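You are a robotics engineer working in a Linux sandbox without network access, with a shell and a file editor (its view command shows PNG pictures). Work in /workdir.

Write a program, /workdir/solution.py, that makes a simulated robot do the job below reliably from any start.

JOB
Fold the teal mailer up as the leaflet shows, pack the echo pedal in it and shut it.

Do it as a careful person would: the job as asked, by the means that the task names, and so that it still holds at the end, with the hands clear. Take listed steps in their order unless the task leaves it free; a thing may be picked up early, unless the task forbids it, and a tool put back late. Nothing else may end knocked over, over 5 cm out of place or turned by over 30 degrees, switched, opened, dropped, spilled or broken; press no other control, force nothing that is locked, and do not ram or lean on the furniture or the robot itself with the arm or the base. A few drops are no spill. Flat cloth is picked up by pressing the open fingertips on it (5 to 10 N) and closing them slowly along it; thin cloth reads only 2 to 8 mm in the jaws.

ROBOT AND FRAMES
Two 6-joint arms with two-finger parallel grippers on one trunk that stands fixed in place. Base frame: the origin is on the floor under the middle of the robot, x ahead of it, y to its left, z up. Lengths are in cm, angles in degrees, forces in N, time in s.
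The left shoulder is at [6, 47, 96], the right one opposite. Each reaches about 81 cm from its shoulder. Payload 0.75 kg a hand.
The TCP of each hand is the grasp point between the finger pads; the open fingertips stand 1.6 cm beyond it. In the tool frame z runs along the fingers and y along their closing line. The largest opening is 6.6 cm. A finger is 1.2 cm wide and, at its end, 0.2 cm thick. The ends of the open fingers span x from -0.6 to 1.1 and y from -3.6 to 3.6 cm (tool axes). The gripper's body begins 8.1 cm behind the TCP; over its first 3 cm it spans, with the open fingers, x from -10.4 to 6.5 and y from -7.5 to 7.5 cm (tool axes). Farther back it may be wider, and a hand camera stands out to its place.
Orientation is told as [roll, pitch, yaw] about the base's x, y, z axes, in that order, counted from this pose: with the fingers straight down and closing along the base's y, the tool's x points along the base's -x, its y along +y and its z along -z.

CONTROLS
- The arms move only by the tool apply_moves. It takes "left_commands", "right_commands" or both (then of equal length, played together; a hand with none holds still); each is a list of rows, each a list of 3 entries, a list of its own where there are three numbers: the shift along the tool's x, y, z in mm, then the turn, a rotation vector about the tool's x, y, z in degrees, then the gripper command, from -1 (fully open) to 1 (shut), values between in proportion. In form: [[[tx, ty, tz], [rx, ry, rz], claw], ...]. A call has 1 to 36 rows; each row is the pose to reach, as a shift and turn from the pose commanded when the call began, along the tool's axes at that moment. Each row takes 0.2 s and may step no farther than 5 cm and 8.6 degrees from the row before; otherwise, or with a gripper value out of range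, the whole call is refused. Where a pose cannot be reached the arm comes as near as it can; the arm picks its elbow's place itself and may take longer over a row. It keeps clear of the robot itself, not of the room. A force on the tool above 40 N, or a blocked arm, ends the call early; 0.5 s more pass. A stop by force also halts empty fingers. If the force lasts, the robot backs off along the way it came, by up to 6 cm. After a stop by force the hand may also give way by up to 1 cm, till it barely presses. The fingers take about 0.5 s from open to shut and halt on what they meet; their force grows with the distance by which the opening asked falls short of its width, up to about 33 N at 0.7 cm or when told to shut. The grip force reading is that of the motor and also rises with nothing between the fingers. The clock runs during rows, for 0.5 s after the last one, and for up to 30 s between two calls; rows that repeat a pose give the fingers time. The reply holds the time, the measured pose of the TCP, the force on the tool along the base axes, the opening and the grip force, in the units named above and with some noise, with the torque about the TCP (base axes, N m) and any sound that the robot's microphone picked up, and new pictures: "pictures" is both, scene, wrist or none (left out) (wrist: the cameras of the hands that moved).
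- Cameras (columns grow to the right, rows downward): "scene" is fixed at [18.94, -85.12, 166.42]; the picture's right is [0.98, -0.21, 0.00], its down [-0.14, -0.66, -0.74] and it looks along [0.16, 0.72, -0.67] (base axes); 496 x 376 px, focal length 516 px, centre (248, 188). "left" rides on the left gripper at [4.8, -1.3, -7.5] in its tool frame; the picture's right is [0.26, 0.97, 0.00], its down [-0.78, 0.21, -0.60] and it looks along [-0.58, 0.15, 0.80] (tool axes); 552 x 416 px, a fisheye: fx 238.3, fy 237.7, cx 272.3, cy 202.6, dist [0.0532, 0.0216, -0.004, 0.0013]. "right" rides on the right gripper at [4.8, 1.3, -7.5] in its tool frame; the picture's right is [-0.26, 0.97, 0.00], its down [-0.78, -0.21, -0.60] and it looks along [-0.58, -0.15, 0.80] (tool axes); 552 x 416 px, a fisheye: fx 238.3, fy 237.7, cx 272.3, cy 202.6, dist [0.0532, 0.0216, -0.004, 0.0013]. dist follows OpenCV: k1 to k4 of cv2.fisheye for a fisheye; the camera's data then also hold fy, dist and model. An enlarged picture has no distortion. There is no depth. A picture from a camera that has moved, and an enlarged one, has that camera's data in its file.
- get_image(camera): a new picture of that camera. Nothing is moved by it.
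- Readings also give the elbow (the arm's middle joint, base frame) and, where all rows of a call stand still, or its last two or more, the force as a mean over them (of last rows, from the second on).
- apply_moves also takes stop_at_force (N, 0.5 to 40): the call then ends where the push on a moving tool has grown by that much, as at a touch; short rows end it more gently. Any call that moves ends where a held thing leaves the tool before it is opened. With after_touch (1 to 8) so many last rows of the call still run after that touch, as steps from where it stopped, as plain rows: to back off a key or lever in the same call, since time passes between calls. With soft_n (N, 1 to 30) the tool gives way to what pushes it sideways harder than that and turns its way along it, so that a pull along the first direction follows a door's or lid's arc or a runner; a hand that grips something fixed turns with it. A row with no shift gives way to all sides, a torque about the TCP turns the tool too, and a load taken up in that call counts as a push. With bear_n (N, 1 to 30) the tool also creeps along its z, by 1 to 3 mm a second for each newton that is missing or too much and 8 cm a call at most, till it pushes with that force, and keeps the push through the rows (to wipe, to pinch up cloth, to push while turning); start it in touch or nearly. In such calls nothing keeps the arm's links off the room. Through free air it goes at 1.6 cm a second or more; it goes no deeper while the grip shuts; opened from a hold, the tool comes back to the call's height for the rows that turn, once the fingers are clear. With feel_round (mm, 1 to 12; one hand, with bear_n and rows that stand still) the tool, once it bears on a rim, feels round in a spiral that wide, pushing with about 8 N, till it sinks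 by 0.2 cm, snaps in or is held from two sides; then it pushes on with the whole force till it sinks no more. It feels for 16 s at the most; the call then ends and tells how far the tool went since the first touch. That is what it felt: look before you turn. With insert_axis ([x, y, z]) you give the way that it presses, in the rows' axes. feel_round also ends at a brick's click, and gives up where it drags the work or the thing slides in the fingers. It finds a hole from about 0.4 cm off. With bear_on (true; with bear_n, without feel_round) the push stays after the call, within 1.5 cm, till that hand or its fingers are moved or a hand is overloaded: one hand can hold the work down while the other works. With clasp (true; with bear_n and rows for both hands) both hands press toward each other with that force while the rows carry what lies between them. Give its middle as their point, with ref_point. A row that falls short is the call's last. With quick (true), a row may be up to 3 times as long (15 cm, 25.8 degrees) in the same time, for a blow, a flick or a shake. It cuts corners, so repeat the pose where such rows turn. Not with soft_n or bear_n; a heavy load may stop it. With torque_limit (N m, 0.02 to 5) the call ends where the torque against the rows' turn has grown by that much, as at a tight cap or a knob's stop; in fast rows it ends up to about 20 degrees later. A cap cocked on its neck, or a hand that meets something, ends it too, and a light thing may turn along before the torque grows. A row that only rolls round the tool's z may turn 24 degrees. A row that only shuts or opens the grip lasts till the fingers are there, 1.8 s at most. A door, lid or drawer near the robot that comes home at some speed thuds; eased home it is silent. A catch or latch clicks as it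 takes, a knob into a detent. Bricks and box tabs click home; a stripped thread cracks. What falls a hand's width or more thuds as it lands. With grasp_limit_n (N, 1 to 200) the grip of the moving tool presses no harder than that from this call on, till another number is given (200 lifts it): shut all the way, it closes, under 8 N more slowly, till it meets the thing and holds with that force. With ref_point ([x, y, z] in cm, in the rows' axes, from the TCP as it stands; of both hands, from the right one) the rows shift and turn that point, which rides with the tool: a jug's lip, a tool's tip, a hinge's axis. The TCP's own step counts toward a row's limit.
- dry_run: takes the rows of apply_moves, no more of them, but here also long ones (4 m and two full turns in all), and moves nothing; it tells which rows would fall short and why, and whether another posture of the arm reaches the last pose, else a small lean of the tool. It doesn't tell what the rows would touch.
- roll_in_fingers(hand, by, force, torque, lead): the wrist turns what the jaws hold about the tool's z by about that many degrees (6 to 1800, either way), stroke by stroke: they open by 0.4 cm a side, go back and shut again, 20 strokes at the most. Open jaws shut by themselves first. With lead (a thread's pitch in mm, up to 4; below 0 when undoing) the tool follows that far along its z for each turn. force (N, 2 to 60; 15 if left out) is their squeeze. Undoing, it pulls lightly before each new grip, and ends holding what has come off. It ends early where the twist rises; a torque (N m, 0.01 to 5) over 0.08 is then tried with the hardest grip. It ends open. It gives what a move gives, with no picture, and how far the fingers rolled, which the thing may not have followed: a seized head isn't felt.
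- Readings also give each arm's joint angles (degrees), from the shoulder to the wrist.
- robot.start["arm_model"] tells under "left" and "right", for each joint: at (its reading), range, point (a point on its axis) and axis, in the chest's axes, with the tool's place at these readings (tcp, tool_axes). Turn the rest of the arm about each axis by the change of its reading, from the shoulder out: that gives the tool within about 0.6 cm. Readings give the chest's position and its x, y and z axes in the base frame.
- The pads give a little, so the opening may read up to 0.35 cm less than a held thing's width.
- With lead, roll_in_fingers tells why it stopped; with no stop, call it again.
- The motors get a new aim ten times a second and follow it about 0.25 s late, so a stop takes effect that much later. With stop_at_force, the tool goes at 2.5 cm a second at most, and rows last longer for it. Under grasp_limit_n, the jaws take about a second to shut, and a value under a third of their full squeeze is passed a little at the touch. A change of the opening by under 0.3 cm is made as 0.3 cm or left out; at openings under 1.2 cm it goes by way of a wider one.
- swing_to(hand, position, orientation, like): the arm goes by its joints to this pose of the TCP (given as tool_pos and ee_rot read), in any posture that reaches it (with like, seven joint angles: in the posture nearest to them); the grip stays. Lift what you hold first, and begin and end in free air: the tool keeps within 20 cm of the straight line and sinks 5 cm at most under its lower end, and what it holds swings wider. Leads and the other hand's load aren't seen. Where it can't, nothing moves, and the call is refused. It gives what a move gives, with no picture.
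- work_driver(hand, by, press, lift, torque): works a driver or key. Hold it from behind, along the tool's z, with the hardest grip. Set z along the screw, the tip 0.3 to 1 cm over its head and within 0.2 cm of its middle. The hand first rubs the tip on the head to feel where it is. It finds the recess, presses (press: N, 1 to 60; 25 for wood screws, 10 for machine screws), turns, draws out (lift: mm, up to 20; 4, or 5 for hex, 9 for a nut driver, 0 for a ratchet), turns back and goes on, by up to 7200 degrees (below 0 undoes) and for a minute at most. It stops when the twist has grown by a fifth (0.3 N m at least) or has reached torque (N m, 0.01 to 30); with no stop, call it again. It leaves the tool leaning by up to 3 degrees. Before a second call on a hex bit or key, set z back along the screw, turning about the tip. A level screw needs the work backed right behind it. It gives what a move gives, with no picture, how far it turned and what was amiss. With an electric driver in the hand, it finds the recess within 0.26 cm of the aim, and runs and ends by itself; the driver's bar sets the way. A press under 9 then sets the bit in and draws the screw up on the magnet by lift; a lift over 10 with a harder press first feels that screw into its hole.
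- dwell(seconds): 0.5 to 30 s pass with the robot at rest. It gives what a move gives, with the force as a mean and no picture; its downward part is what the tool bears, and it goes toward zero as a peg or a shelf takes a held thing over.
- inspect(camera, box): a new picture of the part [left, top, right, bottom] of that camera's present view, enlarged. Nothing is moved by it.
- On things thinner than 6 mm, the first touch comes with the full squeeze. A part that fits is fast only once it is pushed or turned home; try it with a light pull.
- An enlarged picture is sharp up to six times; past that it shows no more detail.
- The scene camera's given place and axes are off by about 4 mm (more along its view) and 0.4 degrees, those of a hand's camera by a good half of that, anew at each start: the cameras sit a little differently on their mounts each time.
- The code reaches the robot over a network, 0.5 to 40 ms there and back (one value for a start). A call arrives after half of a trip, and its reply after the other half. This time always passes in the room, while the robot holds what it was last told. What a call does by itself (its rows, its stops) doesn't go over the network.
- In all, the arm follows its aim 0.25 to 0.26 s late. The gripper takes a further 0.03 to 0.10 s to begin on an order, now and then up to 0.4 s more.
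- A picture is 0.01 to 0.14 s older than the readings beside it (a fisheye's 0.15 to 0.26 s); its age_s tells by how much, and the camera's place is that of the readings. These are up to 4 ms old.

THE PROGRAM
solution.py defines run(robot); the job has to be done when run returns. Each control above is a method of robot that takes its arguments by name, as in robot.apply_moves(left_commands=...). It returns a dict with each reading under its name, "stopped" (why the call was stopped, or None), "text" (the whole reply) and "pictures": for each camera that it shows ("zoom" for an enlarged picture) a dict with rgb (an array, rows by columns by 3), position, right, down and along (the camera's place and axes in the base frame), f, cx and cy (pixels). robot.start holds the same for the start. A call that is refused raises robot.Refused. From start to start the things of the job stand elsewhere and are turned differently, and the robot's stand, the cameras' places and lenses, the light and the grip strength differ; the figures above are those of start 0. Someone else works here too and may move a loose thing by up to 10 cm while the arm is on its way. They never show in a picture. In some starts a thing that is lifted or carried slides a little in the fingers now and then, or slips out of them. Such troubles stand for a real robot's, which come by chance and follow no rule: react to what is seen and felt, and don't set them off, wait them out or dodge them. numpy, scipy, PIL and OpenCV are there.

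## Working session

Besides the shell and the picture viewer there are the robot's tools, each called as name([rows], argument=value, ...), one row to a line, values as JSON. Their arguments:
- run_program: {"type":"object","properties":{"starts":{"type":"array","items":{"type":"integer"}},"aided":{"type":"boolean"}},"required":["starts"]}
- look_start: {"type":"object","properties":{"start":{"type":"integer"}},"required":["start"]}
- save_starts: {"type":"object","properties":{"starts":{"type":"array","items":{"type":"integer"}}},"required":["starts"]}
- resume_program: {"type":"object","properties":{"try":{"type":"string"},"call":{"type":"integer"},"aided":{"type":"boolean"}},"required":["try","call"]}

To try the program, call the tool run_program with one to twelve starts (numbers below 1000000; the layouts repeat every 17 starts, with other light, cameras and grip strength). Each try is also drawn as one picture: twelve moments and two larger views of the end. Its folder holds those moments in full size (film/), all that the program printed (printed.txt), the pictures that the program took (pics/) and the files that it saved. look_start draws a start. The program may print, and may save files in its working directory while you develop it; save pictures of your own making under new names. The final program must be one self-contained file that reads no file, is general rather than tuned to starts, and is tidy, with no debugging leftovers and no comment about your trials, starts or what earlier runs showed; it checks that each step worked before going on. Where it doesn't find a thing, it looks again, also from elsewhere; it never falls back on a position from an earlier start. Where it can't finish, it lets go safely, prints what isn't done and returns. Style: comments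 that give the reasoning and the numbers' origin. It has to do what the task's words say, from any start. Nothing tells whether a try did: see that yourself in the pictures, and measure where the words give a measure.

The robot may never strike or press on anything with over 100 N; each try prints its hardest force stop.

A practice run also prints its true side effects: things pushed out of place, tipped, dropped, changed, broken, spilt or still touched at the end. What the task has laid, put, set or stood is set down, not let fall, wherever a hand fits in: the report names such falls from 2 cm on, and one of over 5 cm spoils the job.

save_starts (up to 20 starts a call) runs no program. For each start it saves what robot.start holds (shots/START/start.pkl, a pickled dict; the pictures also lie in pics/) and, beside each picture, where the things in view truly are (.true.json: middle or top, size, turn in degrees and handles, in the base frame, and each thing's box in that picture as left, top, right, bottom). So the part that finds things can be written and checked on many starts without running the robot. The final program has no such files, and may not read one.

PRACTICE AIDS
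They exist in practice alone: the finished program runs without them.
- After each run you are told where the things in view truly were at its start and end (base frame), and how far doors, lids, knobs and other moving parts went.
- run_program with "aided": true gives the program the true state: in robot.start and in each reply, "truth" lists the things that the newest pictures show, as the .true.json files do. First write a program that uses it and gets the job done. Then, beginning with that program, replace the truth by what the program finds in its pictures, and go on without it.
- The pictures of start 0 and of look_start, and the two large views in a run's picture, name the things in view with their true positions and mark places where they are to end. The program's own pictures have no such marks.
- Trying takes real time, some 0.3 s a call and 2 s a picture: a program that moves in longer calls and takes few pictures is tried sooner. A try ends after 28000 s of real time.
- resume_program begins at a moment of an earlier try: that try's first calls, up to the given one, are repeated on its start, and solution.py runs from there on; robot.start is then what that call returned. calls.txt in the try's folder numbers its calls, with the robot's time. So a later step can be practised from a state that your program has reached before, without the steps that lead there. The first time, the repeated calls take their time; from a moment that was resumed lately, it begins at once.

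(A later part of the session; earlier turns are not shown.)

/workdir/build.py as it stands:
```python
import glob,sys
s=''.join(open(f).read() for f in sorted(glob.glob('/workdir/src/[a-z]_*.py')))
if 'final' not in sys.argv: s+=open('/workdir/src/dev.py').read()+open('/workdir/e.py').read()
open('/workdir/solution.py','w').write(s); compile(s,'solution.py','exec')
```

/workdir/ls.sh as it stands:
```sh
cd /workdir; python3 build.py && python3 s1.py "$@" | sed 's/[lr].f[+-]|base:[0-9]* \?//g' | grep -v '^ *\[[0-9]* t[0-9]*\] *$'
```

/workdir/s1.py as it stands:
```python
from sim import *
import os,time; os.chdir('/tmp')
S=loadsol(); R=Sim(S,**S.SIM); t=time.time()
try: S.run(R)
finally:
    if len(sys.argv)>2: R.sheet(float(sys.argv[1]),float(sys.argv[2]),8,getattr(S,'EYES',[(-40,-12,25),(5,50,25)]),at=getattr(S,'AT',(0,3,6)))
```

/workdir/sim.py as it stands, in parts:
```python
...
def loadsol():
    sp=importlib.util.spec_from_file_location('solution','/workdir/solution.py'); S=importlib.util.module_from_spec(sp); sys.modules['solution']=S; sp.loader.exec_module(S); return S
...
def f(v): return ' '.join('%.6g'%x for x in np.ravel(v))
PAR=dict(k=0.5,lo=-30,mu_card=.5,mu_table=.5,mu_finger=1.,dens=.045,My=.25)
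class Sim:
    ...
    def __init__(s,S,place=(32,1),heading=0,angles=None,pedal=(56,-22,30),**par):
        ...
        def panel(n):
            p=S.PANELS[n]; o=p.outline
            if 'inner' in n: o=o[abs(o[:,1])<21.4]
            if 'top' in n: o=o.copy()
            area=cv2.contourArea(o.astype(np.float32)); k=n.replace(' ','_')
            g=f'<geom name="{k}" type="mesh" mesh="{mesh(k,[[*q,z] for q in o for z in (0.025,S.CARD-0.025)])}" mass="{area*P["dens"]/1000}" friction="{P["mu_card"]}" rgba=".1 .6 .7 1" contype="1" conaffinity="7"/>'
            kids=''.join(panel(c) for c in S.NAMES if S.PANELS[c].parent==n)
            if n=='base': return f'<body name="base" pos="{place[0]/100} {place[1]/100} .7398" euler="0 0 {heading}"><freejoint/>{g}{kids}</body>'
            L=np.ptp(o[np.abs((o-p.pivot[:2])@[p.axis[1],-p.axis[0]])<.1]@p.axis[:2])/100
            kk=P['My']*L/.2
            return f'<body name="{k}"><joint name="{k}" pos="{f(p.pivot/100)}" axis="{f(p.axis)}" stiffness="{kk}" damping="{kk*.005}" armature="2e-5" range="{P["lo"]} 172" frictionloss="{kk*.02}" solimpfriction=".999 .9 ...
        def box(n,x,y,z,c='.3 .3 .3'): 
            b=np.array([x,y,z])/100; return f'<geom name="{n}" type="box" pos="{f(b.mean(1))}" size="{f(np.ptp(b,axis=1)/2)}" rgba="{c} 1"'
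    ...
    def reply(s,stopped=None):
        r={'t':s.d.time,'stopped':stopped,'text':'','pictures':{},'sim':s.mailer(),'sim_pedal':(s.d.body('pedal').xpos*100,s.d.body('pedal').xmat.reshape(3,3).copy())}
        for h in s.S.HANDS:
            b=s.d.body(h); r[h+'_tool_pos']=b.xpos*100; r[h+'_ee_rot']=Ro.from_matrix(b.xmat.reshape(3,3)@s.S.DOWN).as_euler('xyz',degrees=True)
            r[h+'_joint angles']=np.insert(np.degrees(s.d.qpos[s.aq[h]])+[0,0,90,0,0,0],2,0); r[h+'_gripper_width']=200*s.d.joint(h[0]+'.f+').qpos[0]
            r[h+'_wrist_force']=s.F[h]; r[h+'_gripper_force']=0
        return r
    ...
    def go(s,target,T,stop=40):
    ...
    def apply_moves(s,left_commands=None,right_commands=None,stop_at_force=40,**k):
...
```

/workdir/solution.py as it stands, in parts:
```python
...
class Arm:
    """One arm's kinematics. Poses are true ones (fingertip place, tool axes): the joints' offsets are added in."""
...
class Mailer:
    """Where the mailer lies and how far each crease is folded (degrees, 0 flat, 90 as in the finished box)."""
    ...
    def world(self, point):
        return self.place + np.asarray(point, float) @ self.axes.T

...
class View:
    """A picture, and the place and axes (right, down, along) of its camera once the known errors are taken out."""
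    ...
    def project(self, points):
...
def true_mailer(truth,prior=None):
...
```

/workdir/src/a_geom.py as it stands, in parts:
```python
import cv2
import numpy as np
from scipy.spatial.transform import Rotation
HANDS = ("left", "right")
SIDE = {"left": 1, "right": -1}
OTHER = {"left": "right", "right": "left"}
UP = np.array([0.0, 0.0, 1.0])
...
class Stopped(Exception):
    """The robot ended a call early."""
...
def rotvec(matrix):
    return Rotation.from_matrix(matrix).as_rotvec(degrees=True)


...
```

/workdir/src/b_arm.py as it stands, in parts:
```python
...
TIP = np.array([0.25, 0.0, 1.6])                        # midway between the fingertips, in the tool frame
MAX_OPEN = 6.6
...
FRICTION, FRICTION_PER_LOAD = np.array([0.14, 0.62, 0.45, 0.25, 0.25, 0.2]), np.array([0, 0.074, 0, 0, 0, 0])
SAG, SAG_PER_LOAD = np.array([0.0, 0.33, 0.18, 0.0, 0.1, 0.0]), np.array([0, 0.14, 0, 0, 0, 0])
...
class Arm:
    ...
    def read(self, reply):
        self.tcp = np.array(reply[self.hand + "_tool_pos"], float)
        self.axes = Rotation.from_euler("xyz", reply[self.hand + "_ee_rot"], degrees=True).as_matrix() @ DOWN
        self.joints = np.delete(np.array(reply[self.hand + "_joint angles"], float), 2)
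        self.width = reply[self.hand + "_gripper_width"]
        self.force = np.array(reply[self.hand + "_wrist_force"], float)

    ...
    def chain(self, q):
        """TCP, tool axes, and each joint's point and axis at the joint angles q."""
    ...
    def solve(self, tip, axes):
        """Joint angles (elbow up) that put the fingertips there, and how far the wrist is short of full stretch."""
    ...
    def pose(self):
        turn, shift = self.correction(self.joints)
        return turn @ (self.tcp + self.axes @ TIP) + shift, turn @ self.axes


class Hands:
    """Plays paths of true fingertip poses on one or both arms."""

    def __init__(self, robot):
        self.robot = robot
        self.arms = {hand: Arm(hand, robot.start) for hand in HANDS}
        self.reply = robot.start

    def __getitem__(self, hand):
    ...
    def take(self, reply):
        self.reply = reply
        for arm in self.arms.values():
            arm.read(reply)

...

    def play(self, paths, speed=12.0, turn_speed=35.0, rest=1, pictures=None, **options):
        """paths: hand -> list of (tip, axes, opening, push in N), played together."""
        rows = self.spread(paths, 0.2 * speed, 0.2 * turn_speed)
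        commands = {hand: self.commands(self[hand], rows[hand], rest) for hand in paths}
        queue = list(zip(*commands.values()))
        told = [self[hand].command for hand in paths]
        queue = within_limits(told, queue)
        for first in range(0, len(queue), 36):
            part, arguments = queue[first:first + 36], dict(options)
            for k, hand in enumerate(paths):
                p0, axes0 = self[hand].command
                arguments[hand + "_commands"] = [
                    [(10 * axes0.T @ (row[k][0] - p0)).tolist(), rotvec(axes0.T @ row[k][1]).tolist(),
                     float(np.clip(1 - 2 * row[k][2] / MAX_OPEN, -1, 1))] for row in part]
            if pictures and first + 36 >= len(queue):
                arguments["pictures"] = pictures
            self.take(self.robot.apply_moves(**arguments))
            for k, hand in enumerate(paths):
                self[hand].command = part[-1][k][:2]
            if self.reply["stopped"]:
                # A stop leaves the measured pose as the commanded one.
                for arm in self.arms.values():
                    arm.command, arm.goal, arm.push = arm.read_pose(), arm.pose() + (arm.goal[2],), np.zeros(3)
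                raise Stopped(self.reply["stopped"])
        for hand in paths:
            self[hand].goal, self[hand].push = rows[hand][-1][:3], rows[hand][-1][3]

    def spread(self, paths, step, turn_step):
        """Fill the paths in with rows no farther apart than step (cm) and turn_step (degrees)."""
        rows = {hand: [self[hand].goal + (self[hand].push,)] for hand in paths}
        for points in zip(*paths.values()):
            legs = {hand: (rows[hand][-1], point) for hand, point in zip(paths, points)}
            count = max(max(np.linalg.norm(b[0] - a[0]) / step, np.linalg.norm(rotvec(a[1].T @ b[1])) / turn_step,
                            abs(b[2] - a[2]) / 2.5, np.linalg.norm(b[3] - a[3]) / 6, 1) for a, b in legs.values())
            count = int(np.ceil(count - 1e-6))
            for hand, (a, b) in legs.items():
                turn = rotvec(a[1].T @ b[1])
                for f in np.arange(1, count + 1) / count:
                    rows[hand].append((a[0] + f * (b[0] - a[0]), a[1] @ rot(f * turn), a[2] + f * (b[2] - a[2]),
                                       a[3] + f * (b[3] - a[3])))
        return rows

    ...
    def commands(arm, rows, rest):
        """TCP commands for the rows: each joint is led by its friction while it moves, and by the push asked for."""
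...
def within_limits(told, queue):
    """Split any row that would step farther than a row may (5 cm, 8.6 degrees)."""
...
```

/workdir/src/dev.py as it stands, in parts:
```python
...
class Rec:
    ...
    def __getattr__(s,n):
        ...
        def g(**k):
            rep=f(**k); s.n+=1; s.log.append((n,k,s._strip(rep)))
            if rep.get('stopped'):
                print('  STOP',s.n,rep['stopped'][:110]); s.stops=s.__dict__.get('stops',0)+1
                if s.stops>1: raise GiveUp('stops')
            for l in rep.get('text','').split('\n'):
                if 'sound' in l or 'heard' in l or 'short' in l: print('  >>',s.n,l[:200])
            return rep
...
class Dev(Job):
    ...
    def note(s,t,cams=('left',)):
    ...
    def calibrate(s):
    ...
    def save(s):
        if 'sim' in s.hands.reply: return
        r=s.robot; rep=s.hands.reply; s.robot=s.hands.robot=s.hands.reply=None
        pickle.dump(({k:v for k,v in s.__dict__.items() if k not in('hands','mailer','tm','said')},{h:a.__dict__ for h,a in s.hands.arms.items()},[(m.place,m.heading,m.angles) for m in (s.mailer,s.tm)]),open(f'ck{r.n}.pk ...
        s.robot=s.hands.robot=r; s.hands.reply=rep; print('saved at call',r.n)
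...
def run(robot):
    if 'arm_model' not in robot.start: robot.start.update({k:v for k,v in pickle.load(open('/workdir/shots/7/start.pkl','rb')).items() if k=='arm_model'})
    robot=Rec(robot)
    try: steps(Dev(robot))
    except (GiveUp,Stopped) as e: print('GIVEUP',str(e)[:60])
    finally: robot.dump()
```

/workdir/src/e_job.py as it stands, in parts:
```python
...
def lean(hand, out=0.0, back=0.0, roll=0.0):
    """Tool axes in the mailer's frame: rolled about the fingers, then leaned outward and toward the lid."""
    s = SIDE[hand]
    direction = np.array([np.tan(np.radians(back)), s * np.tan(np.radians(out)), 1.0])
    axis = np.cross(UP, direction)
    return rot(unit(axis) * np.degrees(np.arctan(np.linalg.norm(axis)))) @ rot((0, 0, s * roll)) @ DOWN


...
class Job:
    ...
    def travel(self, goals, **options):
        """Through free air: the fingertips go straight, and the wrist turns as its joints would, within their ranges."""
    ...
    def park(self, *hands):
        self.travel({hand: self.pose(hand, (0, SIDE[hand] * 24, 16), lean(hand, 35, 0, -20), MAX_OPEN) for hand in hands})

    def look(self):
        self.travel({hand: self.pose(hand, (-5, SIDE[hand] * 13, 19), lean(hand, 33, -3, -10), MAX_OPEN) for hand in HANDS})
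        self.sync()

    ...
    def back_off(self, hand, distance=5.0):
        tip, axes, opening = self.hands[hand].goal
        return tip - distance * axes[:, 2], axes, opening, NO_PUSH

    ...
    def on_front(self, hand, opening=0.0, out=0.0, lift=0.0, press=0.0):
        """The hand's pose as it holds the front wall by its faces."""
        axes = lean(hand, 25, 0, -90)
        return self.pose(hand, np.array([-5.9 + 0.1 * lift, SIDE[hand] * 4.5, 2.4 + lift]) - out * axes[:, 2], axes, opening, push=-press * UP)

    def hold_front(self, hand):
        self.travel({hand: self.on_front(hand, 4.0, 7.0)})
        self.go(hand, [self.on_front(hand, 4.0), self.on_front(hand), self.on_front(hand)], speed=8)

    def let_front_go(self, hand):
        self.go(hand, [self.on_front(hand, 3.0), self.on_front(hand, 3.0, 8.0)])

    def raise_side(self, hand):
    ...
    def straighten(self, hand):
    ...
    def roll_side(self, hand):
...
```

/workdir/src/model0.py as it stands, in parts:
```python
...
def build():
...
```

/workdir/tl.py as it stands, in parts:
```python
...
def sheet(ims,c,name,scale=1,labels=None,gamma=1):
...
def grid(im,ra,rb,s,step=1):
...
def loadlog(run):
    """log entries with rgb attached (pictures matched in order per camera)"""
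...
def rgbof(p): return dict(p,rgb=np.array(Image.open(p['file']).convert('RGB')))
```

```bash
cd /workdir; python3 - <<'E'
s=open('src/b_arm.py').read()
old=s[s.index("    def play(self"):s.index("    def spread(self")]
new='''    def play(self, paths, speed=12.0, turn_speed=35.0, rest=1, pictures=None, carrying=False, **options):
        """paths: hand -> list of (tip, axes, opening, push in N), played together."""
        rows = self.spread(paths, 0.2 * speed, 0.2 * turn_speed)
        queue = list(zip(*(self.commands(self[hand], rows[hand], rest) for hand in paths)))
        while queue:
            told = [self[hand].command for hand in paths]
            queue = within_limits(told, queue)
            part, arguments = queue[:36], dict(options)
            for k, hand in enumerate(paths):
                p0, axes0 = told[k]
                arguments[hand + "_commands"] = [
                    [(10 * axes0.T @ (row[k][0] - p0)).tolist(), rotvec(axes0.T @ row[k][1]).tolist(),
                     float(np.clip(1 - 2 * row[k][2] / MAX_OPEN, -1, 1))] for row in part]
            if pictures and len(queue) <= 36:
                arguments["pictures"] = pictures
            self.take(self.robot.apply_moves(**arguments))
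            why = self.reply["stopped"]
            if why:
                number = re.search(r"row (\\d+)", why)
                part = part[:int(number[1])] if number else part
                for k, hand in enumerate(paths):
                    self[hand].stopped(([told[k]] + [row[k] for row in part])[-3:])
                # Card that slides out from between loose fingers also ends a call; that is no reason to break off.
                if carrying or "left the tool" not in why:
                    raise Stopped(why)
                queue = queue[max(min(len(part), len(queue) - 1), 1):]
            else:
                for k, hand in enumerate(paths):
                    self[hand].command = part[-1][k][:2]
                queue = queue[len(part):]
        for hand in paths:
            self[hand].goal, self[hand].push = rows[hand][-1][:3], rows[hand][-1][3]

'''
s=s.replace(old,new)
s=s.replace('''class Hands:''','''    def stopped(self, last_rows):
        """A stop makes the pose of that moment the commanded one; the joints then run on as far as friction lets them."""
        first, last = (self.solve(row[0] + row[1] @ TIP, row[1])[0] for row in (last_rows[0], last_rows[-1]))
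        load = self.load(self.joints)
        sag, friction = SAG + SAG_PER_LOAD * load, FRICTION + FRICTION_PER_LOAD * load
        run_on = np.clip(0.6 * (last - first), sag - friction, sag + friction)   # 0.25 s of the last 0.4 s
        self.command = self.chain(self.solve(self.tcp + self.axes @ TIP, self.axes)[0] - run_on)[:2]
        self.goal, self.push = self.pose() + (last_rows[-1][2],), np.zeros(3)


class Hands:''').replace("turn @ self.axes\n\n\n    def stopped","turn @ self.axes\n\n    def stopped")
open('src/b_arm.py','w').write(s)
s=open('src/a_geom.py').read()
s=s.replace("import cv2\n","import re\n\nimport cv2\n",1)
open('src/a_geom.py','w').write(s)
s=open('src/dev.py').read()
s=s.replace("s.stops=s.__dict__.get('stops',0)+1","s.stops=s.__dict__.get('stops',0)+('left the tool' not in rep['stopped'])")
open('src/dev.py','w').write(s)
E
cat > e.py <<'E'
SIM=dict(place=(38,1),heading=-2,angles={'back':83,'front':82,'left back ear':86,'right back ear':86,'left front ear':86,'right front ear':86})
def steps(J):
    J.load('028_start10',164)
    for h in HANDS:
        if h=='right': J.park(h); J.hold_front(OTHER[h]); J.raise_side(h); J.save()
        J.straighten(h); J.roll_side(h); J.let_front_go(OTHER[h]); J.look(); J.save()
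E
python3 build.py
```

```text
(no output)
```

resume_program(try="028_start10", call=164, aided=true)

```text
start 10: the program ran to its end; ended at 417 s after 68 calls; force stops 0; side effects: none; picture: runs/029_start10/film.png
truly, at the start (base frame, cm): teal mailer middle [31.6, -4.0, 74.1], turned -71.0 degrees; echo pedal middle [60.5, -25.0, 76.1], turned 32.0 degrees; teal mailer inside top [32.0, -3.9, 74.3], turned -71.0 degrees; teal mailer left back ear middle [35.7, 10.2, 74.1], turned to 0.0 degrees (shut 90.0, open 0.0); teal mailer left outer wall middle [27.5, 7.9, 74.1], turned to -0.0 degrees (shut 90.0, open 0.0); teal mailer left wall top middle [26.5, 10.8, 74.1], turned to 0.0 degrees (shut 90.0, open 0.0); teal mailer left inner wall middle [25.5, 13.7, 74.1], turned to 0.0 degrees (shut 90.0, open 0.0); teal mailer left lid wing middle [44.4, 11.8, 74.1], turned to 0.0 degrees (shut 90.0, open 0.0); teal mailer back wall middle [39.8, -1.2, 74.1], turned to -0.0 degrees (shut 90.0, open 0.0); teal mailer lid middle [47.8, 1.6, 74.1], turned to -0.0 degrees (shut 90.0, open 0.0); teal mailer left front ear middle [19.6, 4.7, 74.1], turned to -0.0 degrees (shut 90.0, open 0.0); teal mailer right inner wall middle [37.7, -21.7, 74.1], turned to 0.0 degrees (shut 90.0, open 0.0); teal mailer right wall top middle [36.7, -18.8, 74.1], turned to 0.0 degrees (shut 90.0, open 0.0); teal mailer front wall middle [23.4, -6.8, 74.1], turned to 0.0 degrees (shut 90.0, open 0.0); teal mailer right outer wall middle [35.7, -15.9, 74.1], turned to -0.0 degrees (shut 90.0, open 0.0); teal mailer right front ear middle [27.5, -18.2, 74.1], turned to -0.0 degrees (shut 90.0, open 0.0)
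truly, at the end (base frame, cm): teal mailer middle [39.8, 2.9, 74.1], turned -91.0 degrees; echo pedal middle [60.5, -25.0, 76.1], turned 32.0 degrees; teal mailer inside top [40.2, 2.9, 74.3], turned -91.0 degrees; teal mailer right inner wall middle [39.6, -8.0, 80.7], turned to 40.4 degrees (shut 90.0, open 0.0); teal mailer left inner wall middle [40.0, 14.9, 80.3], turned to 44.8 degrees (shut 90.0, open 0.0); teal mailer right lid wing middle [46.7, -7.9, 85.5], turned to 1.4 degrees (shut 90.0, open 0.0); teal mailer left lid wing middle [47.2, 13.5, 85.5], turned to -1.4 degrees (shut 90.0, open 0.0); teal mailer right wall top middle [39.6, -10.3, 78.8], turned to 52.1 degrees (shut 90.0, open 0.0); teal mailer left wall top middle [40.0, 16.9, 78.1], turned to 50.0 degrees (shut 90.0, open 0.0); teal mailer right front ear middle [36.1, -6.7, 77.0], turned to 84.7 degrees (shut 90.0, open 0.0); teal mailer left front ear middle [36.4, 12.7, 77.0], turned to 85.6 degrees (shut 90.0, open 0.0); teal mailer right outer wall middle [39.6, -8.6, 76.3], turned to 50.8 degrees (shut 90.0, open 0.0); teal mailer tuck flap middle [47.7, 2.8, 93.4], turned to -0.0 degrees (shut 90.0, open 0.0); teal mailer left outer wall middle [40.0, 14.9, 76.0], turned to 41.2 degrees (shut 90.0, open 0.0); teal mailer right back ear middle [43.3, -6.7, 77.1], turned to 88.1 degrees (shut 90.0, open 0.0); teal mailer left back ear middle [43.6, 12.6, 77.1], turned to 85.4 degrees (shut 90.0, open 0.0)
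truly, parts that move: teal mailer left back ear turns from 90 (shut) to 0 (open) degrees: 0 at the start, 0 to 148.6 on the way, 85.4 at the end; teal mailer left outer wall turns from 90 (shut) to 0 (open) degrees: -0 at the start, -0.1 to 90.6 on the way, 41.2 at the end; teal mailer left wall top turns from 90 (shut) to 0 (open) degrees: 0 at the start, 0 to 95.4 on the way, 50 at the end; teal mailer left inner wall turns from 90 (shut) to 0 (open) degrees: 0 at the start, 0 to 85.7 on the way, 44.8 at the end; teal mailer left lid wing turns from 90 (shut) to 0 (open) degrees: 0 at the start, -1.4 to 8.3 on the way, -1.4 at the end; teal mailer back wall turns from 90 (shut) to 0 (open) degrees: -0 at the start, -0 to 92.3 on the way, 83.5 at the end; teal mailer lid turns from 90 (shut) to 0 (open) degrees: -0 at the start, -0.6 to 6.3 on the way, 1.1 at the end; teal mailer left front ear turns from 90 (shut) to 0 (open) degrees: -0 at the start, -0 to 148.3 on the way, 85.6 at the end
168 back [39.4 2.6 h-2] TILT3 front92 back92 lid6 l.O39 l.fe86 l.be88 l.wg8 r.fe84 r.be89
170 left front90 back84 lid1 l.be86 l.wg2
174 over l.O65 l.fe88
176 over l.O91 l.W28 l.I11 l.fe93 l.be92
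178 over l.W64 l.fe90 l.be90
180 over l.W89 l.I20 l[ 0.2 -0.1 0.4]F[-2 3 1]
182 over [39.7 2.5 h-2] back85 l.W95 l.I56 l[ 0.2 -0.2 0.4]F[ 3 -3 1]
185 pinched l.O89 l.W82 l.I86 l[ 0.2 -0.7 0.9]F[ 0 -4 6]
192 sync [39.57 2.64 h-1.6] front85 back84 lid1 l.O51 l.W50 l.I45 l.fe86 l.be86 l.wg1 r.fe84 r.be89
saved at call 192
198 under [40.1 3.1 h-2] TILT10 front80 back80 l.O41
202 raised [39.8 3.0 h-1] front90 back78 r.O76 r.W6 r.I5 r.fe89 l[0.2 0.2 0.5]F[-1 3 11]
204 rest r.O39 r.W1 r.I1 r.fe85 l[0.2 0.2 0.5]F[ 0 3 12]
saved at call 204
208 back TILT3 front92 back92 lid4 l.fe88 l.be88 r.wg9 l[0.2 0.1 0.4]F[-2 2 12]
210 left front89 back84 lid1 l.fe86 l.be86 l.wg-1 r.wg2 l[0.2 0.1 0.4]F[ 0 2 11]
214 over r.O63 r.fe87 l[0.2 0.1 0.4]F[ 0 2 12]
216 over r.O91 r.W25 r.I11 r.fe91 r.be91 l[0.2 0.1 0.4]F[ 0 2 12] r[ 0.3 -0.6 -0.3]F[-1 -4 -1]
218 over r.W65 l[0.2 0.1 0.4]F[ 0 2 11]
220 over r.O89 r.W89 r.I22 r.fe90 r.be89 l[0.2 0.1 0.4]F[-1 2 12]
222 over back86 r.W99 r.I53 l[0.2 0.2 0.4]F[ 1 2 10] r[0.2 0.2 0.4]F[-1 1 2]
225 pinched r.W87 r.I77 l[0.2 0.1 0.4]F[-1 2 11] r[0.1 0.8 0.9]F[2 6 3]
232 sync [39.79 2.93 h-0.9] front85 back83 lid1 l.O41 l.W50 l.I45 l.fe86 l.be85 l.wg-1 r.O51 r.W52 r.I40 r.fe85 r.be88 r.wg1
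saved at call 232
```

```bash
cd /workdir; python3 - <<'E'
import pickle,solution as S,numpy as np
from tl import *
log=loadlog('runs/029_start10')
for i,(n,a,r) in enumerate(log):
    c=i+164
    for h,lo,hi in(('left',180,188),('right',220,228)):
      if lo<=c<=hi:
        print(c,n,r.get('t'),r.get(h+'_gripper_width'),r.get(h+'_gripper_force'),r.get(h+'_wrist_force'),r.get(h+'_tool_pos'), [round(3.3*(1-x[2]),2) for x in a.get(h+'_commands',[])],[ (k,p.get('file')) for k,p in (r.get('pictures') or {}).items()])
print(log[19][2]['text'][-300:])
print([t for t in log[21][2]['truth'] if 'left inner' in t['name']])
E
```

```text
180 get_image None None None None None [] [('left', 'runs/029_start10/pics/224_left.png')]
181 apply_moves 344.2 2.74 1.1 [2.8, -3.5, 1.2] [37.05, 11.78, 78.26] [4.2, 3.9, 2.8, 2.8, 2.8] []
182 get_image None None None None None [] [('left', 'runs/029_start10/pics/226_left.png')]
183 apply_moves 346.0 1.58 29.7 [0.5, -3.3, 7.3] [37.06, 12.3, 78.31] [1.8, 1.0, 0.5, 0.5, 0.5, 0.5] []
184 dwell 347.5 1.55 28.6 [0.3, -3.9, 5.8] [37.06, 12.31, 78.31] [] []
185 get_image None None None None None [] [('left', 'runs/029_start10/pics/229_left.png')]
186 apply_moves 348.8 3.07 1.0 [1.2, -2.5, -0.8] [36.88, 12.55, 77.59] [3.0, 3.0, 3.0] []
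187 apply_moves 350.5 3.04 0.0 [1.2, -1.8, -1.1] [34.64, 12.69, 85.97] [3.0, 3.0, 3.0, 3.0, 3.0, 3.0] []
188 apply_moves 352.7 3.04 0.0 [0.3, -1.1, -1.3] [34.64, 12.69, 85.98] [] []
220 get_image None None None None None [] [('right', 'runs/029_start10/pics/267_right.png')]
221 apply_moves 405.1 2.81 1.3 [-0.6, 1.4, 1.6] [36.93, -6.14, 78.3] [4.2, 3.9, 2.8, 2.8, 2.8] []
222 get_image None None None None None [] [('right', 'runs/029_start10/pics/269_right.png')]
223 apply_moves 406.9 1.75 22.9 [3.4, 7.4, 4.9] [36.86, -6.58, 78.36] [1.8, 1.0, 0.5, 0.5, 0.5, 0.5] []
224 dwell 408.4 1.72 23.2 [2.4, 6.3, 3.0] [36.86, -6.59, 78.36] [] []
225 get_image None None None None None [] [('right', 'runs/029_start10/pics/272_right.png')]
226 apply_moves 409.6 3.04 1.5 [-1.3, -2.0, -1.3] [36.7, -6.82, 77.75] [3.0, 3.0, 3.0] []
227 apply_moves 411.3 3.04 0.0 [-1.1, -2.9, -0.8] [34.4, -6.87, 86.13] [3.0, 3.0, 3.0, 3.0, 3.0, 3.0] []
228 apply_moves 413.4 3.04 0.1 [-1.4, -1.1, -1.4] [34.44, -6.87, 86.16] [] []
0.17
right_gripper_force: 32.9
right_joint angles: [52.1, 37.7, 0.0, 93.4, 30.9, 32.2, -58.9]
right_elbow: [20.2, -28.81, 116.09]
left joints allow a turn about the tool's z of: [240.0, -100.0]
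chest position: [-0.02, 0.0, 96.01]
chest axes: [[1.0, 0.0, 0.0002], [0.0, 1.0, 0.0], [-0.0002, 0.0, 1.0]]
[{'name': 'teal mailer left inner wall', 'centre': [40.0, 11.1, 77.1], 'handles': [[40.0, 10.7, 75.3]], 'moves': 'turns', 'axis': [1.0, -0.04, 0.0], 'pivot': [40.0, 11.8, 79.8], 'now': 85.7, 'shut_open': [90.0, 0.0]}]
```

```bash
cd /workdir; python3 - <<'E'
from tl import *
fs=['runs/029_start10/pics/'+x for x in ('226_left.png','229_left.png','269_right.png','272_right.png')]
sheet(fs,2,'m1.png',1.2,gamma=.7)
E
ls runs/029_start10/pics | tail -12 | grep png
```

```text
267_right.png
269_right.png
272_right.png
277_scene.png
278_left.png
279_right.png
```

View /workdir/m1.png

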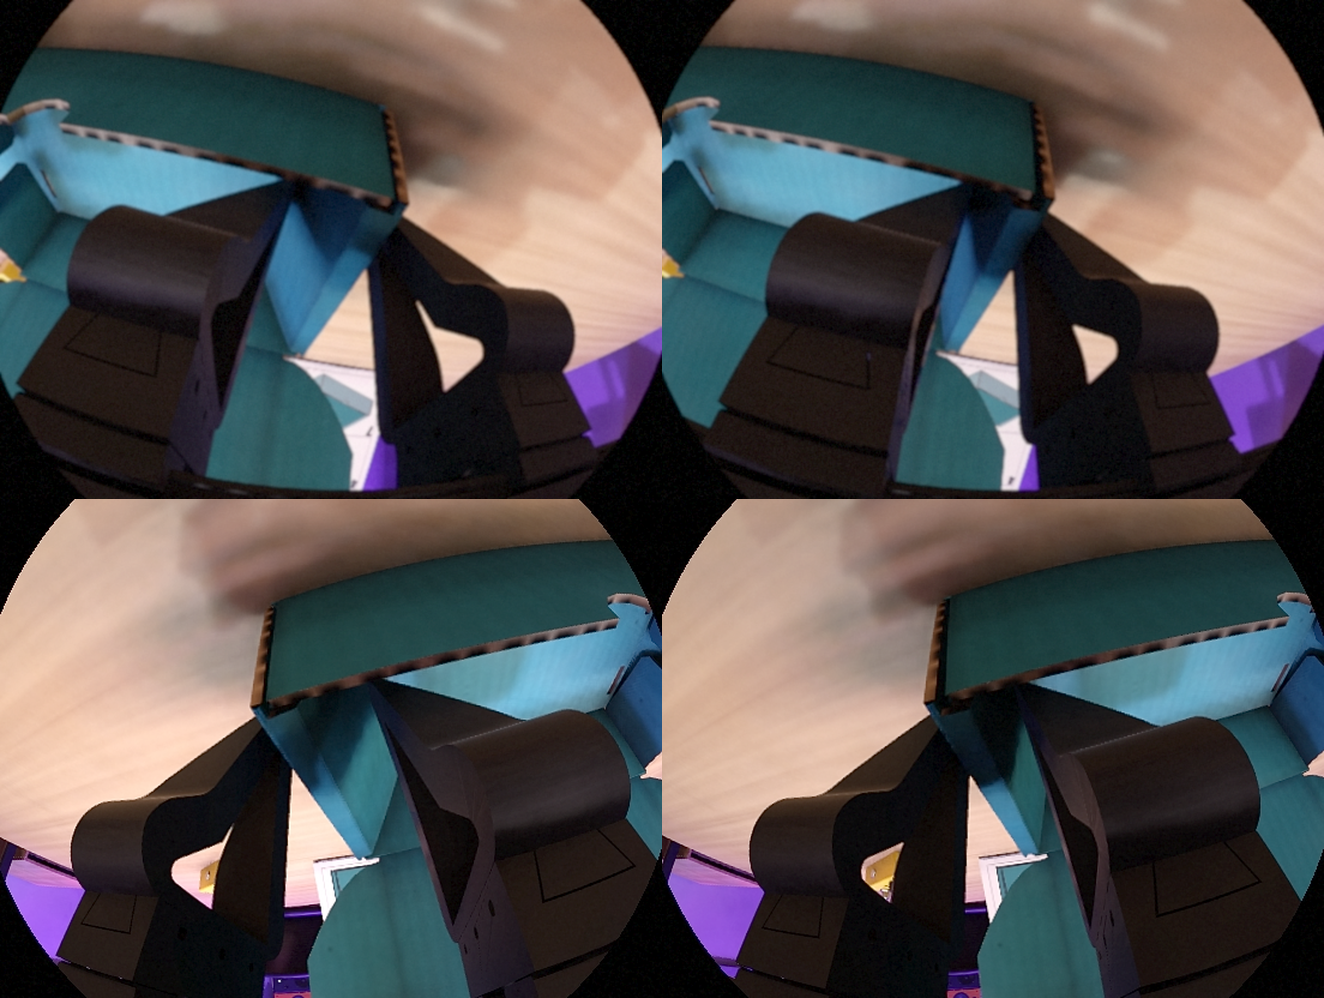

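```bash
cd /workdir
python3 - <<'E'
from tl import *
import solution as S
log=loadlog('runs/029_start10')
ims=[]
for c,h,s in((185-164,'left',-1),):
    pass
log=loadlog('runs/028_start10')
for i in (3,4):
    r=log[i][2]; (c,p),=r['pictures'].items(); p=rgbof(p)
    m=S.true_mailer(r['truth'])
    d,arms,ms=pickle.load(open('runs/025_start10/ck89.pkl','rb'))
    st=pickle.load(open('shots/7/start.pkl','rb')); rep=dict(log[1][2],arm_model=st['arm_model'])
    A=S.Arm(c,rep); A.offset=arms[c]['offset']; A.mount=arms[c]['mount']; V=S.View(p,A)
    m=S.Mailer(m.place+d['bias'],m.heading+d['dh'],m.angles)
    for s in (1,-1):
        U,Vv=np.meshgrid(np.arange(-7,7,1/60),np.arange(7.5,11.5,1/60))
        px=V.project(m.world(np.stack([U,s*Vv,U*0+.3],-1))).astype(np.float32)
        im=cv2.remap(p['rgb'],px[...,0],px[...,1],cv2.INTER_CUBIC); ims.append(grid(im,(-7,7),(7.5,11.5),60))
sheet(ims,1,'m1.png')
E
```

```text
(no output)
```

View /workdir/m1.png

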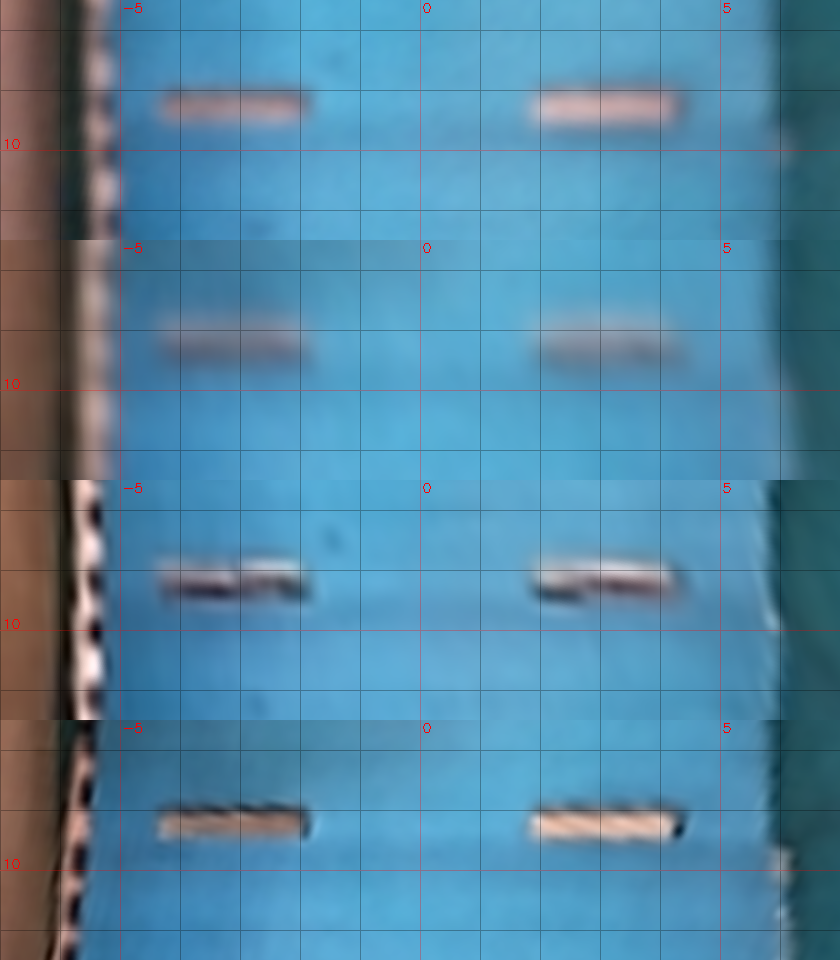

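```bash
cd /workdir; python3 - <<'E'
s=open('sim.py').read()
s=s.replace("""            if 'top' in n: o=o.copy()
""","""            if n=='base': o=np.array([(-5.9,8.95),(5.9,8.95),(5.9,-8.95),(-5.9,-8.95)])
""")
s=s.replace("(0.025,S.CARD-0.025)","(0.01,S.CARD-0.01)")
s=s.replace("""            kids=''.join(panel(c)""","""            X=f' mass="0" friction="{P["mu_card"]}" contype="1" conaffinity="7"/>'; Z=(.01,.29); sd=1 if 'left' in n else -1
            if 'inner' in n: g+=''.join(box(k[0].upper()+'tab'+str(i),a,sorted((sd*21.,sd*21.6)),Z,'.1 .6 .7')+X for i,a in enumerate(((-4.1,-2.1),(2.1,4.1))))
            if n=='base': g+=''.join(box(f'slot{sd}{i}',a,sorted((sd*b[0],sd*b[1])),Z,'.1 .6 .7')+X for sd in(1,-1) for i,(a,b) in enumerate((((-5.9,5.9),(9.5,9.83)),((-5.9,-4.35),(8.95,9.5)),((-1.85,1.85),(8.95,9.5)),((4.35,5.9),(8.95,9.5)))))
            kids=''.join(panel(c)""")
s=s.replace("""                for h in s.S.HANDS:
                    if not d.eq_active[m.equality(h).id] and A[h+' outer']>80 and A[h+' top']+A[h+' inner']>175: d.eq_active[m.equality(h).id]=1; s.warn.add('click '+h)
""","")
s=s.replace("mu_finger=1.,","mu_finger=1.3,")
open('sim.py','w').write(s)
E
cat > e.py <<'E'
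SIM=dict(place=(39.5,2.6),heading=-2,angles={'back':84,'front':82,'left back ear':86,'right back ear':86,'left front ear':86,'right front ear':86,'left outer':40})
def steps(J):
    J.calibrate(); J.park(*HANDS)
    h='left'; J.hold_front(OTHER[h]); J.go('right',[J.on_front('right',press=10)]); J.roll_side(h); J.note('end')
E
sh ls.sh
```

```text
   [5 t11] r.f+|front:29 r.f-|front:28
9 over [39.5 2.6 h-2] front89 back83 l.O64 l.fe87 l.be86 r.fe86 r.be86
10 over front87 l.O91 l.W30 l.I9 l.fe92 l.be91
11 over l.W67
12 over back84 l.W93 l.I19
13 over [39.6 2.4 h-3] l.W100 l.I52 l.be89
   [14 t28] l.f-|Linner:17 Lfront_ear|Linner:5 Lback_ear|Linner:4 l.f+|Louter:17 Ltab0|base:7 Ltab1|base:7
15 pinched l.W77 l.I103 l.fe89 l[ 0.2 -0.3 0.5]F[-1 1 0]
17 end l.O89 l.W84 l.I96
```

```bash
cd /workdir; cat > s1.py <<'E'
from sim import *
import os,time; os.chdir('/tmp')
S=loadsol(); R=Sim(S,**{**S.SIM,**eval('dict(%s)'%os.environ.get('P',''))}); t=time.time(); S.X=eval('dict(%s)'%os.environ.get('X',''))
try: S.run(R)
finally:
    if len(sys.argv)>2: R.sheet(float(sys.argv[1]),float(sys.argv[2]),8,getattr(S,'EYES',[(-40,-12,25),(5,50,25)]),at=getattr(S,'AT',(0,3,6)))
E
for p in "mu_card=.8" "mu_card=1.0,mu_finger=2"; do (P=$p python3 s1.py | tail -3 > /tmp/o_$p.txt) & done; wait; tail /tmp/o_mu*
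```

```text
==> /tmp/o_mu_card=.8.txt <==
   [14 t28] l.f-|Linner:29 Lfront_ear|Linner:5 Lback_ear|Linner:4 l.f+|Louter:28 Ltab0|base:9 Ltab1|base:9
15 pinched [39.6 2.4 h-3] l.W74 l.I107 l.fe89 l[ 0.2 -0.3 0.6]F[-1 1 0]
17 end l.W82 l.I98

==> /tmp/o_mu_card=1.0,mu_finger=2.txt <==
   [14 t28] l.f-|Linner:32 l.f+|Louter:31 Ltab0|base:8 Ltab1|base:8 Lfront_ear|Linner:4 Lback_ear|Linner:4
15 pinched l.W73 l.I107 l.fe89 l[ 0.2 -0.3 0.6]F[-1 1 0]
17 end l.I105
```

```bash
cd /workdir; cat > e.py <<'E'
SIM=dict(place=(39.5,2.6),heading=-2,angles={'back':84,'front':82,'left back ear':86,'right back ear':86,'left front ear':86,'right front ear':86,'left outer':40},mu_card=.9,mu_finger=1.8)
def roll(self,hand,z=1.0,li=-5,lo=5,w=1.0,dv=0,dz=0,u=-2.2):
        s = SIDE[hand]
        at = lambda v, z, out, opening: self.pose(hand, (u, s * (v+dv), z+dz), lean(hand, out, np.interp(out, (3, 30), (-13, 0))), opening, 1)
        self.travel({hand: at(23, 10, 45, 2)})
        self.go(hand, [at(22, 2, 55, 2)], speed=12)
        steps = [(17, 1.7, 55, 2), (14.0, 2.0, 55, 3.2), (12.3, 3.4, 55, 4.5), (10.5, 4.2, 55, 5.3), (10.2, 4.3, 45, 5.3), (10.1, 4.3, 30, 5.0),
                 (10.1, 4.3, 15, 4.7), (10.2, 4.2, 3, 4.5)]
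        self.go(hand, [at(*step) for step in steps], speed=5); self.note('over')
        for st in ((10.3,z,0,4.4),(10.1,z,li,2.6),(10.0,z,li,1.8),(10,z,li,w),(10,z,lo,w),(10.,z,0,1.4)):
            self.go(hand,[at(*st)],speed=4); self.note(str(st))
        self.go(hand, [self.pose(hand, (u, s * 9.5, z), lean(hand, 0, -13), w) for w in (2,3)])
        self.go(hand, [self.back_off(hand, 9)])
def steps(J):
    J.calibrate(); J.park(*HANDS)
    h='left'; J.hold_front(OTHER[h]); J.go('right',[J.on_front('right',press=10)]); roll(J,h,**X); J.note('end')
E
cat > mx.sh <<'E'
# usage: sh mx.sh N "X1" "X2" ... (tail N lines of each; P=... for sim parameters)
cd /workdir; python3 build.py; n=$1; shift; i=0
for x in "$@"; do i=$((i+1)); (echo "== $x"; X="$x" python3 s1.py 2>&1 | sed 's/[lr].f[+-]|base:[0-9]* \?//g' | grep -v '^ *\[[0-9]* t[0-9]*\] *$' | tail -$n) > /tmp/mx$i.txt & [ $((i%2)) = 0 ] && wait; done; wait
for k in $(seq $i); do cat /tmp/mx$k.txt; done
E
sh mx.sh 12 "li=-5" "li=0,lo=0"
```

```text
== li=-5
   [5 t11] r.f+|front:29 r.f-|front:28
9 over [39.7 2.4 h-3] front87 back86 l.O91 l.W99 l.I13 l.fe92 l.be91 r.fe86 r.be86
10 (10.3, 1.0, 0, 4.4) l.W101 l.I46 l.fe90
11 (10.1, 1.0, -5, 2.6) l.O89 l.W97 l.I65
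   [12 t26] l.f+|Louter:7
12 (10.0, 1.0, -5, 1.8) l.W79 l.I91
13 (10, 1.0, -5, 1.0) l.W73 l.I106
14 (10, 1.0, 5, 1.0) l.W80 l.I100
15 (10.0, 1.0, 0, 1.4) l.I98
17 end l.W83 l.I96
== li=0,lo=0
   [5 t11] r.f+|front:29 r.f-|front:28
9 over [39.7 2.4 h-3] front87 back86 l.O91 l.W99 l.I13 l.fe92 l.be91 r.fe86 r.be86
10 (10.3, 1.0, 0, 4.4) l.W101 l.I46 l.fe90
11 (10.1, 1.0, 0, 2.6) l.O89 l.W95 l.I67
   [12 t26] l.f-|Linner:4 l.f-|Ltab0:3 Ltab0|base:3 Ltab1|base:3 l.f+|Louter:6
12 (10.0, 1.0, 0, 1.8) l.W81 l.I88 l.be89
13 (10, 1.0, 0, 1.0) l.W73 l.I105
14 (10, 1.0, 0, 1.0)
15 (10.0, 1.0, 0, 1.4)
17 end
```

```bash
cd /workdir; python3 - <<'E'
s=open('e.py').read()
s=s[:s.index('def steps')]+'''
def seat(self,hand):
    s=SIDE[hand]; at=lambda z,f=0: self.pose(hand,(-1.5,s*9.25,z),lean(hand,0,-15,0),0,push=-f*UP)
    self.go(hand,[at(9)]); self.go(hand,[at(6.5)]); self.go(hand,[at(5.8),at(5.8,8)],speed=3); self.note('pressed',(hand,)); self.go(hand,[at(9)]); self.note('seated',(hand,))
def steps(J):
    if 'sim' in J.hands.reply:
        J.calibrate(); J.park(*HANDS)
        h='left'; J.hold_front(OTHER[h]); J.go('right',[J.on_front('right',press=10)]); roll(J,h,**X); J.note('end'); seat(J,h); return
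    J.load('028_start10',164)
    for h in HANDS:
        if h=='right': J.park(h); J.hold_front(OTHER[h]); J.raise_side(h); J.save()
        J.straighten(h); roll(J,h,**(dict(li=-5,lo=8) if h=='left' else dict(li=0,lo=0))); J.note('end',(h,)); seat(J,h); J.let_front_go(OTHER[h]); J.look(); J.save()
'''
s=s.replace("self.note('over')","self.note('over',(hand,))").replace("self.note(str(st))","self.note(str(st)+' w%.2f'%self.hands[hand].width,(hand,))")
open('e.py','w').write(s)
E
sh mx.sh 6 "li=-5,lo=8" "li=0,lo=0"
```

```text
== li=-5,lo=8
14 (10, 1.0, 8, 1.0) w1.07
15 (10.0, 1.0, 0, 1.4) w1.40
17 end l.I104
   [20 t37] Ltab0|base:6 Ltab1|base:6 l.f+|Ltop:5 l.f-|Ltop:5
20 pressed l.W75 l.I102
21 seated
== li=0,lo=0
14 (10, 1.0, 0, 1.0) w1.02
15 (10.0, 1.0, 0, 1.4) w1.40
17 end
   [20 t37] Ltab0|base:7 Ltab1|base:7 l.f+|Ltop:5 l.f-|Ltop:5
20 pressed l.I103
21 seated
```

resume_program(try="028_start10", call=164, aided=true)

```text
start 10: the program ran to its end; ended at 432 s after 86 calls; force stops 0; side effects: none; picture: runs/030_start10/film.png
truly, at the start (base frame, cm): teal mailer middle [31.6, -4.0, 74.1], turned -71.0 degrees; echo pedal middle [60.5, -25.0, 76.1], turned 32.0 degrees; teal mailer inside top [32.0, -3.9, 74.3], turned -71.0 degrees; teal mailer left back ear middle [35.7, 10.2, 74.1], turned to 0.0 degrees (shut 90.0, open 0.0); teal mailer left outer wall middle [27.5, 7.9, 74.1], turned to -0.0 degrees (shut 90.0, open 0.0); teal mailer left wall top middle [26.5, 10.8, 74.1], turned to 0.0 degrees (shut 90.0, open 0.0); teal mailer left inner wall middle [25.5, 13.7, 74.1], turned to 0.0 degrees (shut 90.0, open 0.0); teal mailer left lid wing middle [44.4, 11.8, 74.1], turned to 0.0 degrees (shut 90.0, open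 0.0); teal mailer back wall middle [39.8, -1.2, 74.1], turned to -0.0 degrees (shut 90.0, open 0.0); teal mailer lid middle [47.8, 1.6, 74.1], turned to -0.0 degrees (shut 90.0, open 0.0); teal mailer left front ear middle [19.6, 4.7, 74.1], turned to -0.0 degrees (shut 90.0, open 0.0); teal mailer right inner wall middle [37.7, -21.7, 74.1], turned to 0.0 degrees (shut 90.0, open 0.0); teal mailer right wall top middle [36.7, -18.8, 74.1], turned to 0.0 degrees (shut 90.0, open 0.0); teal mailer front wall middle [23.4, -6.8, 74.1], turned to 0.0 degrees (shut 90.0, open 0.0); teal mailer right outer wall middle [35.7, -15.9, 74.1], turned to -0.0 degrees (shut 90.0, open 0.0); teal mailer right front ear middle [27.5, -18.2, 74.1], turned to -0.0 degrees (shut 90.0, open 0.0)
truly, at the end (base frame, cm): teal mailer middle [39.7, 2.4, 74.1], turned -93.0 degrees; echo pedal middle [60.5, -25.0, 76.1], turned 32.0 degrees; teal mailer inside top [40.1, 2.4, 74.3], turned -93.0 degrees; teal mailer right lid wing middle [46.4, -8.7, 85.5], turned to 1.4 degrees (shut 90.0, open 0.0); teal mailer left lid wing middle [47.4, 12.7, 85.5], turned to 1.1 degrees (shut 90.0, open 0.0); teal mailer left inner wall middle [40.3, 13.3, 79.9], turned to 62.1 degrees (shut 90.0, open 0.0); teal mailer left wall top middle [40.4, 15.9, 78.6], turned to 48.2 degrees (shut 90.0, open 0.0); teal mailer left front ear middle [36.7, 12.2, 77.0], turned to 85.6 degrees (shut 90.0, open 0.0); teal mailer tuck flap middle [47.8, 2.0, 93.4], turned to -0.0 degrees (shut 90.0, open 0.0); teal mailer right front ear middle [35.5, -7.9, 77.0], turned to 67.5 degrees (shut 90.0, open 0.0); teal mailer left outer wall middle [40.3, 14.1, 76.2], turned to 47.6 degrees (shut 90.0, open 0.0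); teal mailer left back ear middle [43.9, 11.9, 77.1], turned to 85.4 degrees (shut 90.0, open 0.0); teal mailer right back ear middle [42.9, -7.3, 77.1], turned to 89.3 degrees (shut 90.0, open 0.0); teal mailer lid middle [46.9, 2.0, 85.3], turned to 1.3 degrees (shut 90.0, open 0.0); teal mailer right outer wall middle [39.1, -10.2, 74.2], turned to 0.4 degrees (shut 90.0, open 0.0); teal mailer right wall top middle [39.0, -13.3, 74.2], turned to -0.1 degrees (shut 90.0, open 0.0)
truly, parts that move: teal mailer left back ear turns from 90 (shut) to 0 (open) degrees: 0 at the start, 0 to 89.9 on the way, 85.4 at the end; teal mailer left outer wall turns from 90 (shut) to 0 (open) degrees: -0 at the start, -0 to 90.3 on the way, 47.6 at the end; teal mailer left wall top turns from 90 (shut) to 0 (open) degrees: 0 at the start, 0 to 92.6 on the way, 48.2 at the end; teal mailer left inner wall turns from 90 (shut) to 0 (open) degrees: 0 at the start, 0 to 110.3 on the way, 62.1 at the end; teal mailer left lid wing turns from 90 (shut) to 0 (open) degrees: 0 at the start, 0 to 8.4 on the way, 1.1 at the end; teal mailer back wall turns from 90 (shut) to 0 (open) degrees: -0 at the start, -0 to 92.3 on the way, 82.9 at the end; teal mailer lid turns from 90 (shut) to 0 (open) degrees: -0 at the start, -0.6 to 6.8 on the way, 1.3 at the end; teal mailer left front ear turns from 90 (shut) to 0 (open) degrees: -0 at the start, -0 to 89.8 on the way, 85.6 at the end
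168 back [39.5 2.6 h-2] TILT3 front92 back92 lid7 l.O39 l.fe88 l.be88 l.wg8 r.fe84 r.be89
170 left front90 back84 lid1 l.fe86 l.be86 l.wg2 l[-0.1 0.1 -0.4]F[ 0 1 -1]
174 over l.O90 l.W78 l.I33 l.fe90 l.be90
176 (10.3, 1.0, 0, 4.4) w4.59 l.W89 l.I54
178 (10.1, 1.0, -5, 2.6) w2.64 l.W93 l.I68 l[ 0.1 -0.2 0.4]F[0 0 0]
  STOP 179 stopped in row 3 (left hand): the held thing left the tool; the commanded pose is now the measured one
181 (10.0, 1.0, -5, 1.8) w1.68 l.W73 l.I99 l[ 0.1 -0.  0.5]F[-2 4 -1]
  STOP 182 stopped in row 3 (left hand): the held thing left the tool; the commanded pose is now the measured one
184 (10, 1.0, -5, 1.0) w0.92 [39.8 2.5 h-2] l.W70 l.I110 l[ 0.2 -0.2 0.4]F[-3 5 -2]
186 (10, 1.0, 8, 1.0) w0.96
188 (10.0, 1.0, 0, 1.4) w1.42 l.I105 l[ 0.3 -0.3 0.4]F[ 0 -1 0]
191 end l.O51 l.W48 l.I62 l.fe87 l.be86
195 pressed l.O49 l.W52 l.I67 l.be84 l[ 0.1 -0.1 0.4]F[-3 4 2]
197 seated l.W48 l.I62 l[ 0.2 -0.2 0.5]F[ 1 -2 -1]
202 sync [39.70 2.50 h-1.5] front85 back84 lid1 l.O48 l.W48 l.I62 l.fe86 l.be83 l.wg1 r.fe84 r.be89
saved at call 202
208 under [40.7 3.5 h-2] TILT9 front81 back80 l[0.4 0.4 0.1]F[0 7 0] r[ 1. -0.7 0.7]F[ 0 -11 -1]
212 raised [40.1 2.7 h-1] front90 l[ 0.3 -0.3 0.9]F[-2 2 11] r[ 0.5 -0.  1.3]F[1 2 0]
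214 rest l[ 0.3 -0.3 0.9]F[-1 2 11] r[0.5 0.1 1.1]F[3 2 0]
saved at call 214
218 back TILT1 back92 lid4 l.be88 r.wg6 l[ 0.3 -0.4 0.9]F[-1 2 11] r[ 0.7 -0.2 1.4]F[ 2 0 -1]
220 left back84 lid1 l.be86 r.wg2 l[ 0.3 -0.4 0.9]F[-1 2 11] r[ 0.5 -0.2 1.2]F[ 6 1 -1]
224 over l[ 0.3 -0.4 0.9]F[ 0 1 11] r[0.6 0.2 1.3]F[-2 -4 -1]
226 (10.3, 1.0, 0, 4.4) w4.39 [39.6 2.4 h-3] front92 l.fe88 l[ 0.2 -0.4 0.9]F[-2 2 14] r[2. 0.4 3. ]F[ 4 -5 8]
228 (10.1, 1.0, 0, 2.6) w2.61 r.fe60 l[ 0.2 -0.4 0.9]F[-3 2 14] r[0.7 0.5 1.7]F[-1 -2 0]
230 (10.0, 1.0, 0, 1.8) w1.82 front90 r.fe55 l[ 0.2 -0.4 0.9]F[-3 2 13] r[0.6 0.4 1.3]F[ 0 0 -2]
232 (10, 1.0, 0, 1.0) w0.99 r.fe54 l[ 0.2 -0.4 0.9]F[-2 2 12] r[0.6 0.4 1.2]F[ 4 7 -1]
234 (10, 1.0, 0, 1.0) w0.99 l.fe87 l[ 0.1 -0.4 0.9]F[-2 1 12] r[0.5 0.4 1.2]F[ 4 5 -1]
236 (10.0, 1.0, 0, 1.4) w1.39 r.fe56 l[ 0.1 -0.4 0.9]F[-2 1 12] r[0.6 0.3 1.4]F[-1 -2 0]
239 end r.fe68 l[ 0.1 -0.5 0.9]F[-2 2 11] r[0.6 0.3 1.1]F[4 8 0]
243 pressed l[ 0.1 -0.5 0.9]F[-1 1 11]
245 seated l[ 0.1 -0.5 0.9]F[-2 1 11] r[0.6 0.2 1.2]F[5 7 0]
250 sync [39.69 2.39 h-2.8] front85 back82 lid1 l.O48 l.W48 l.I62 l.fe86 l.be85 l.wg1 r.fe68 r.be89 r.wg1
saved at call 250
```

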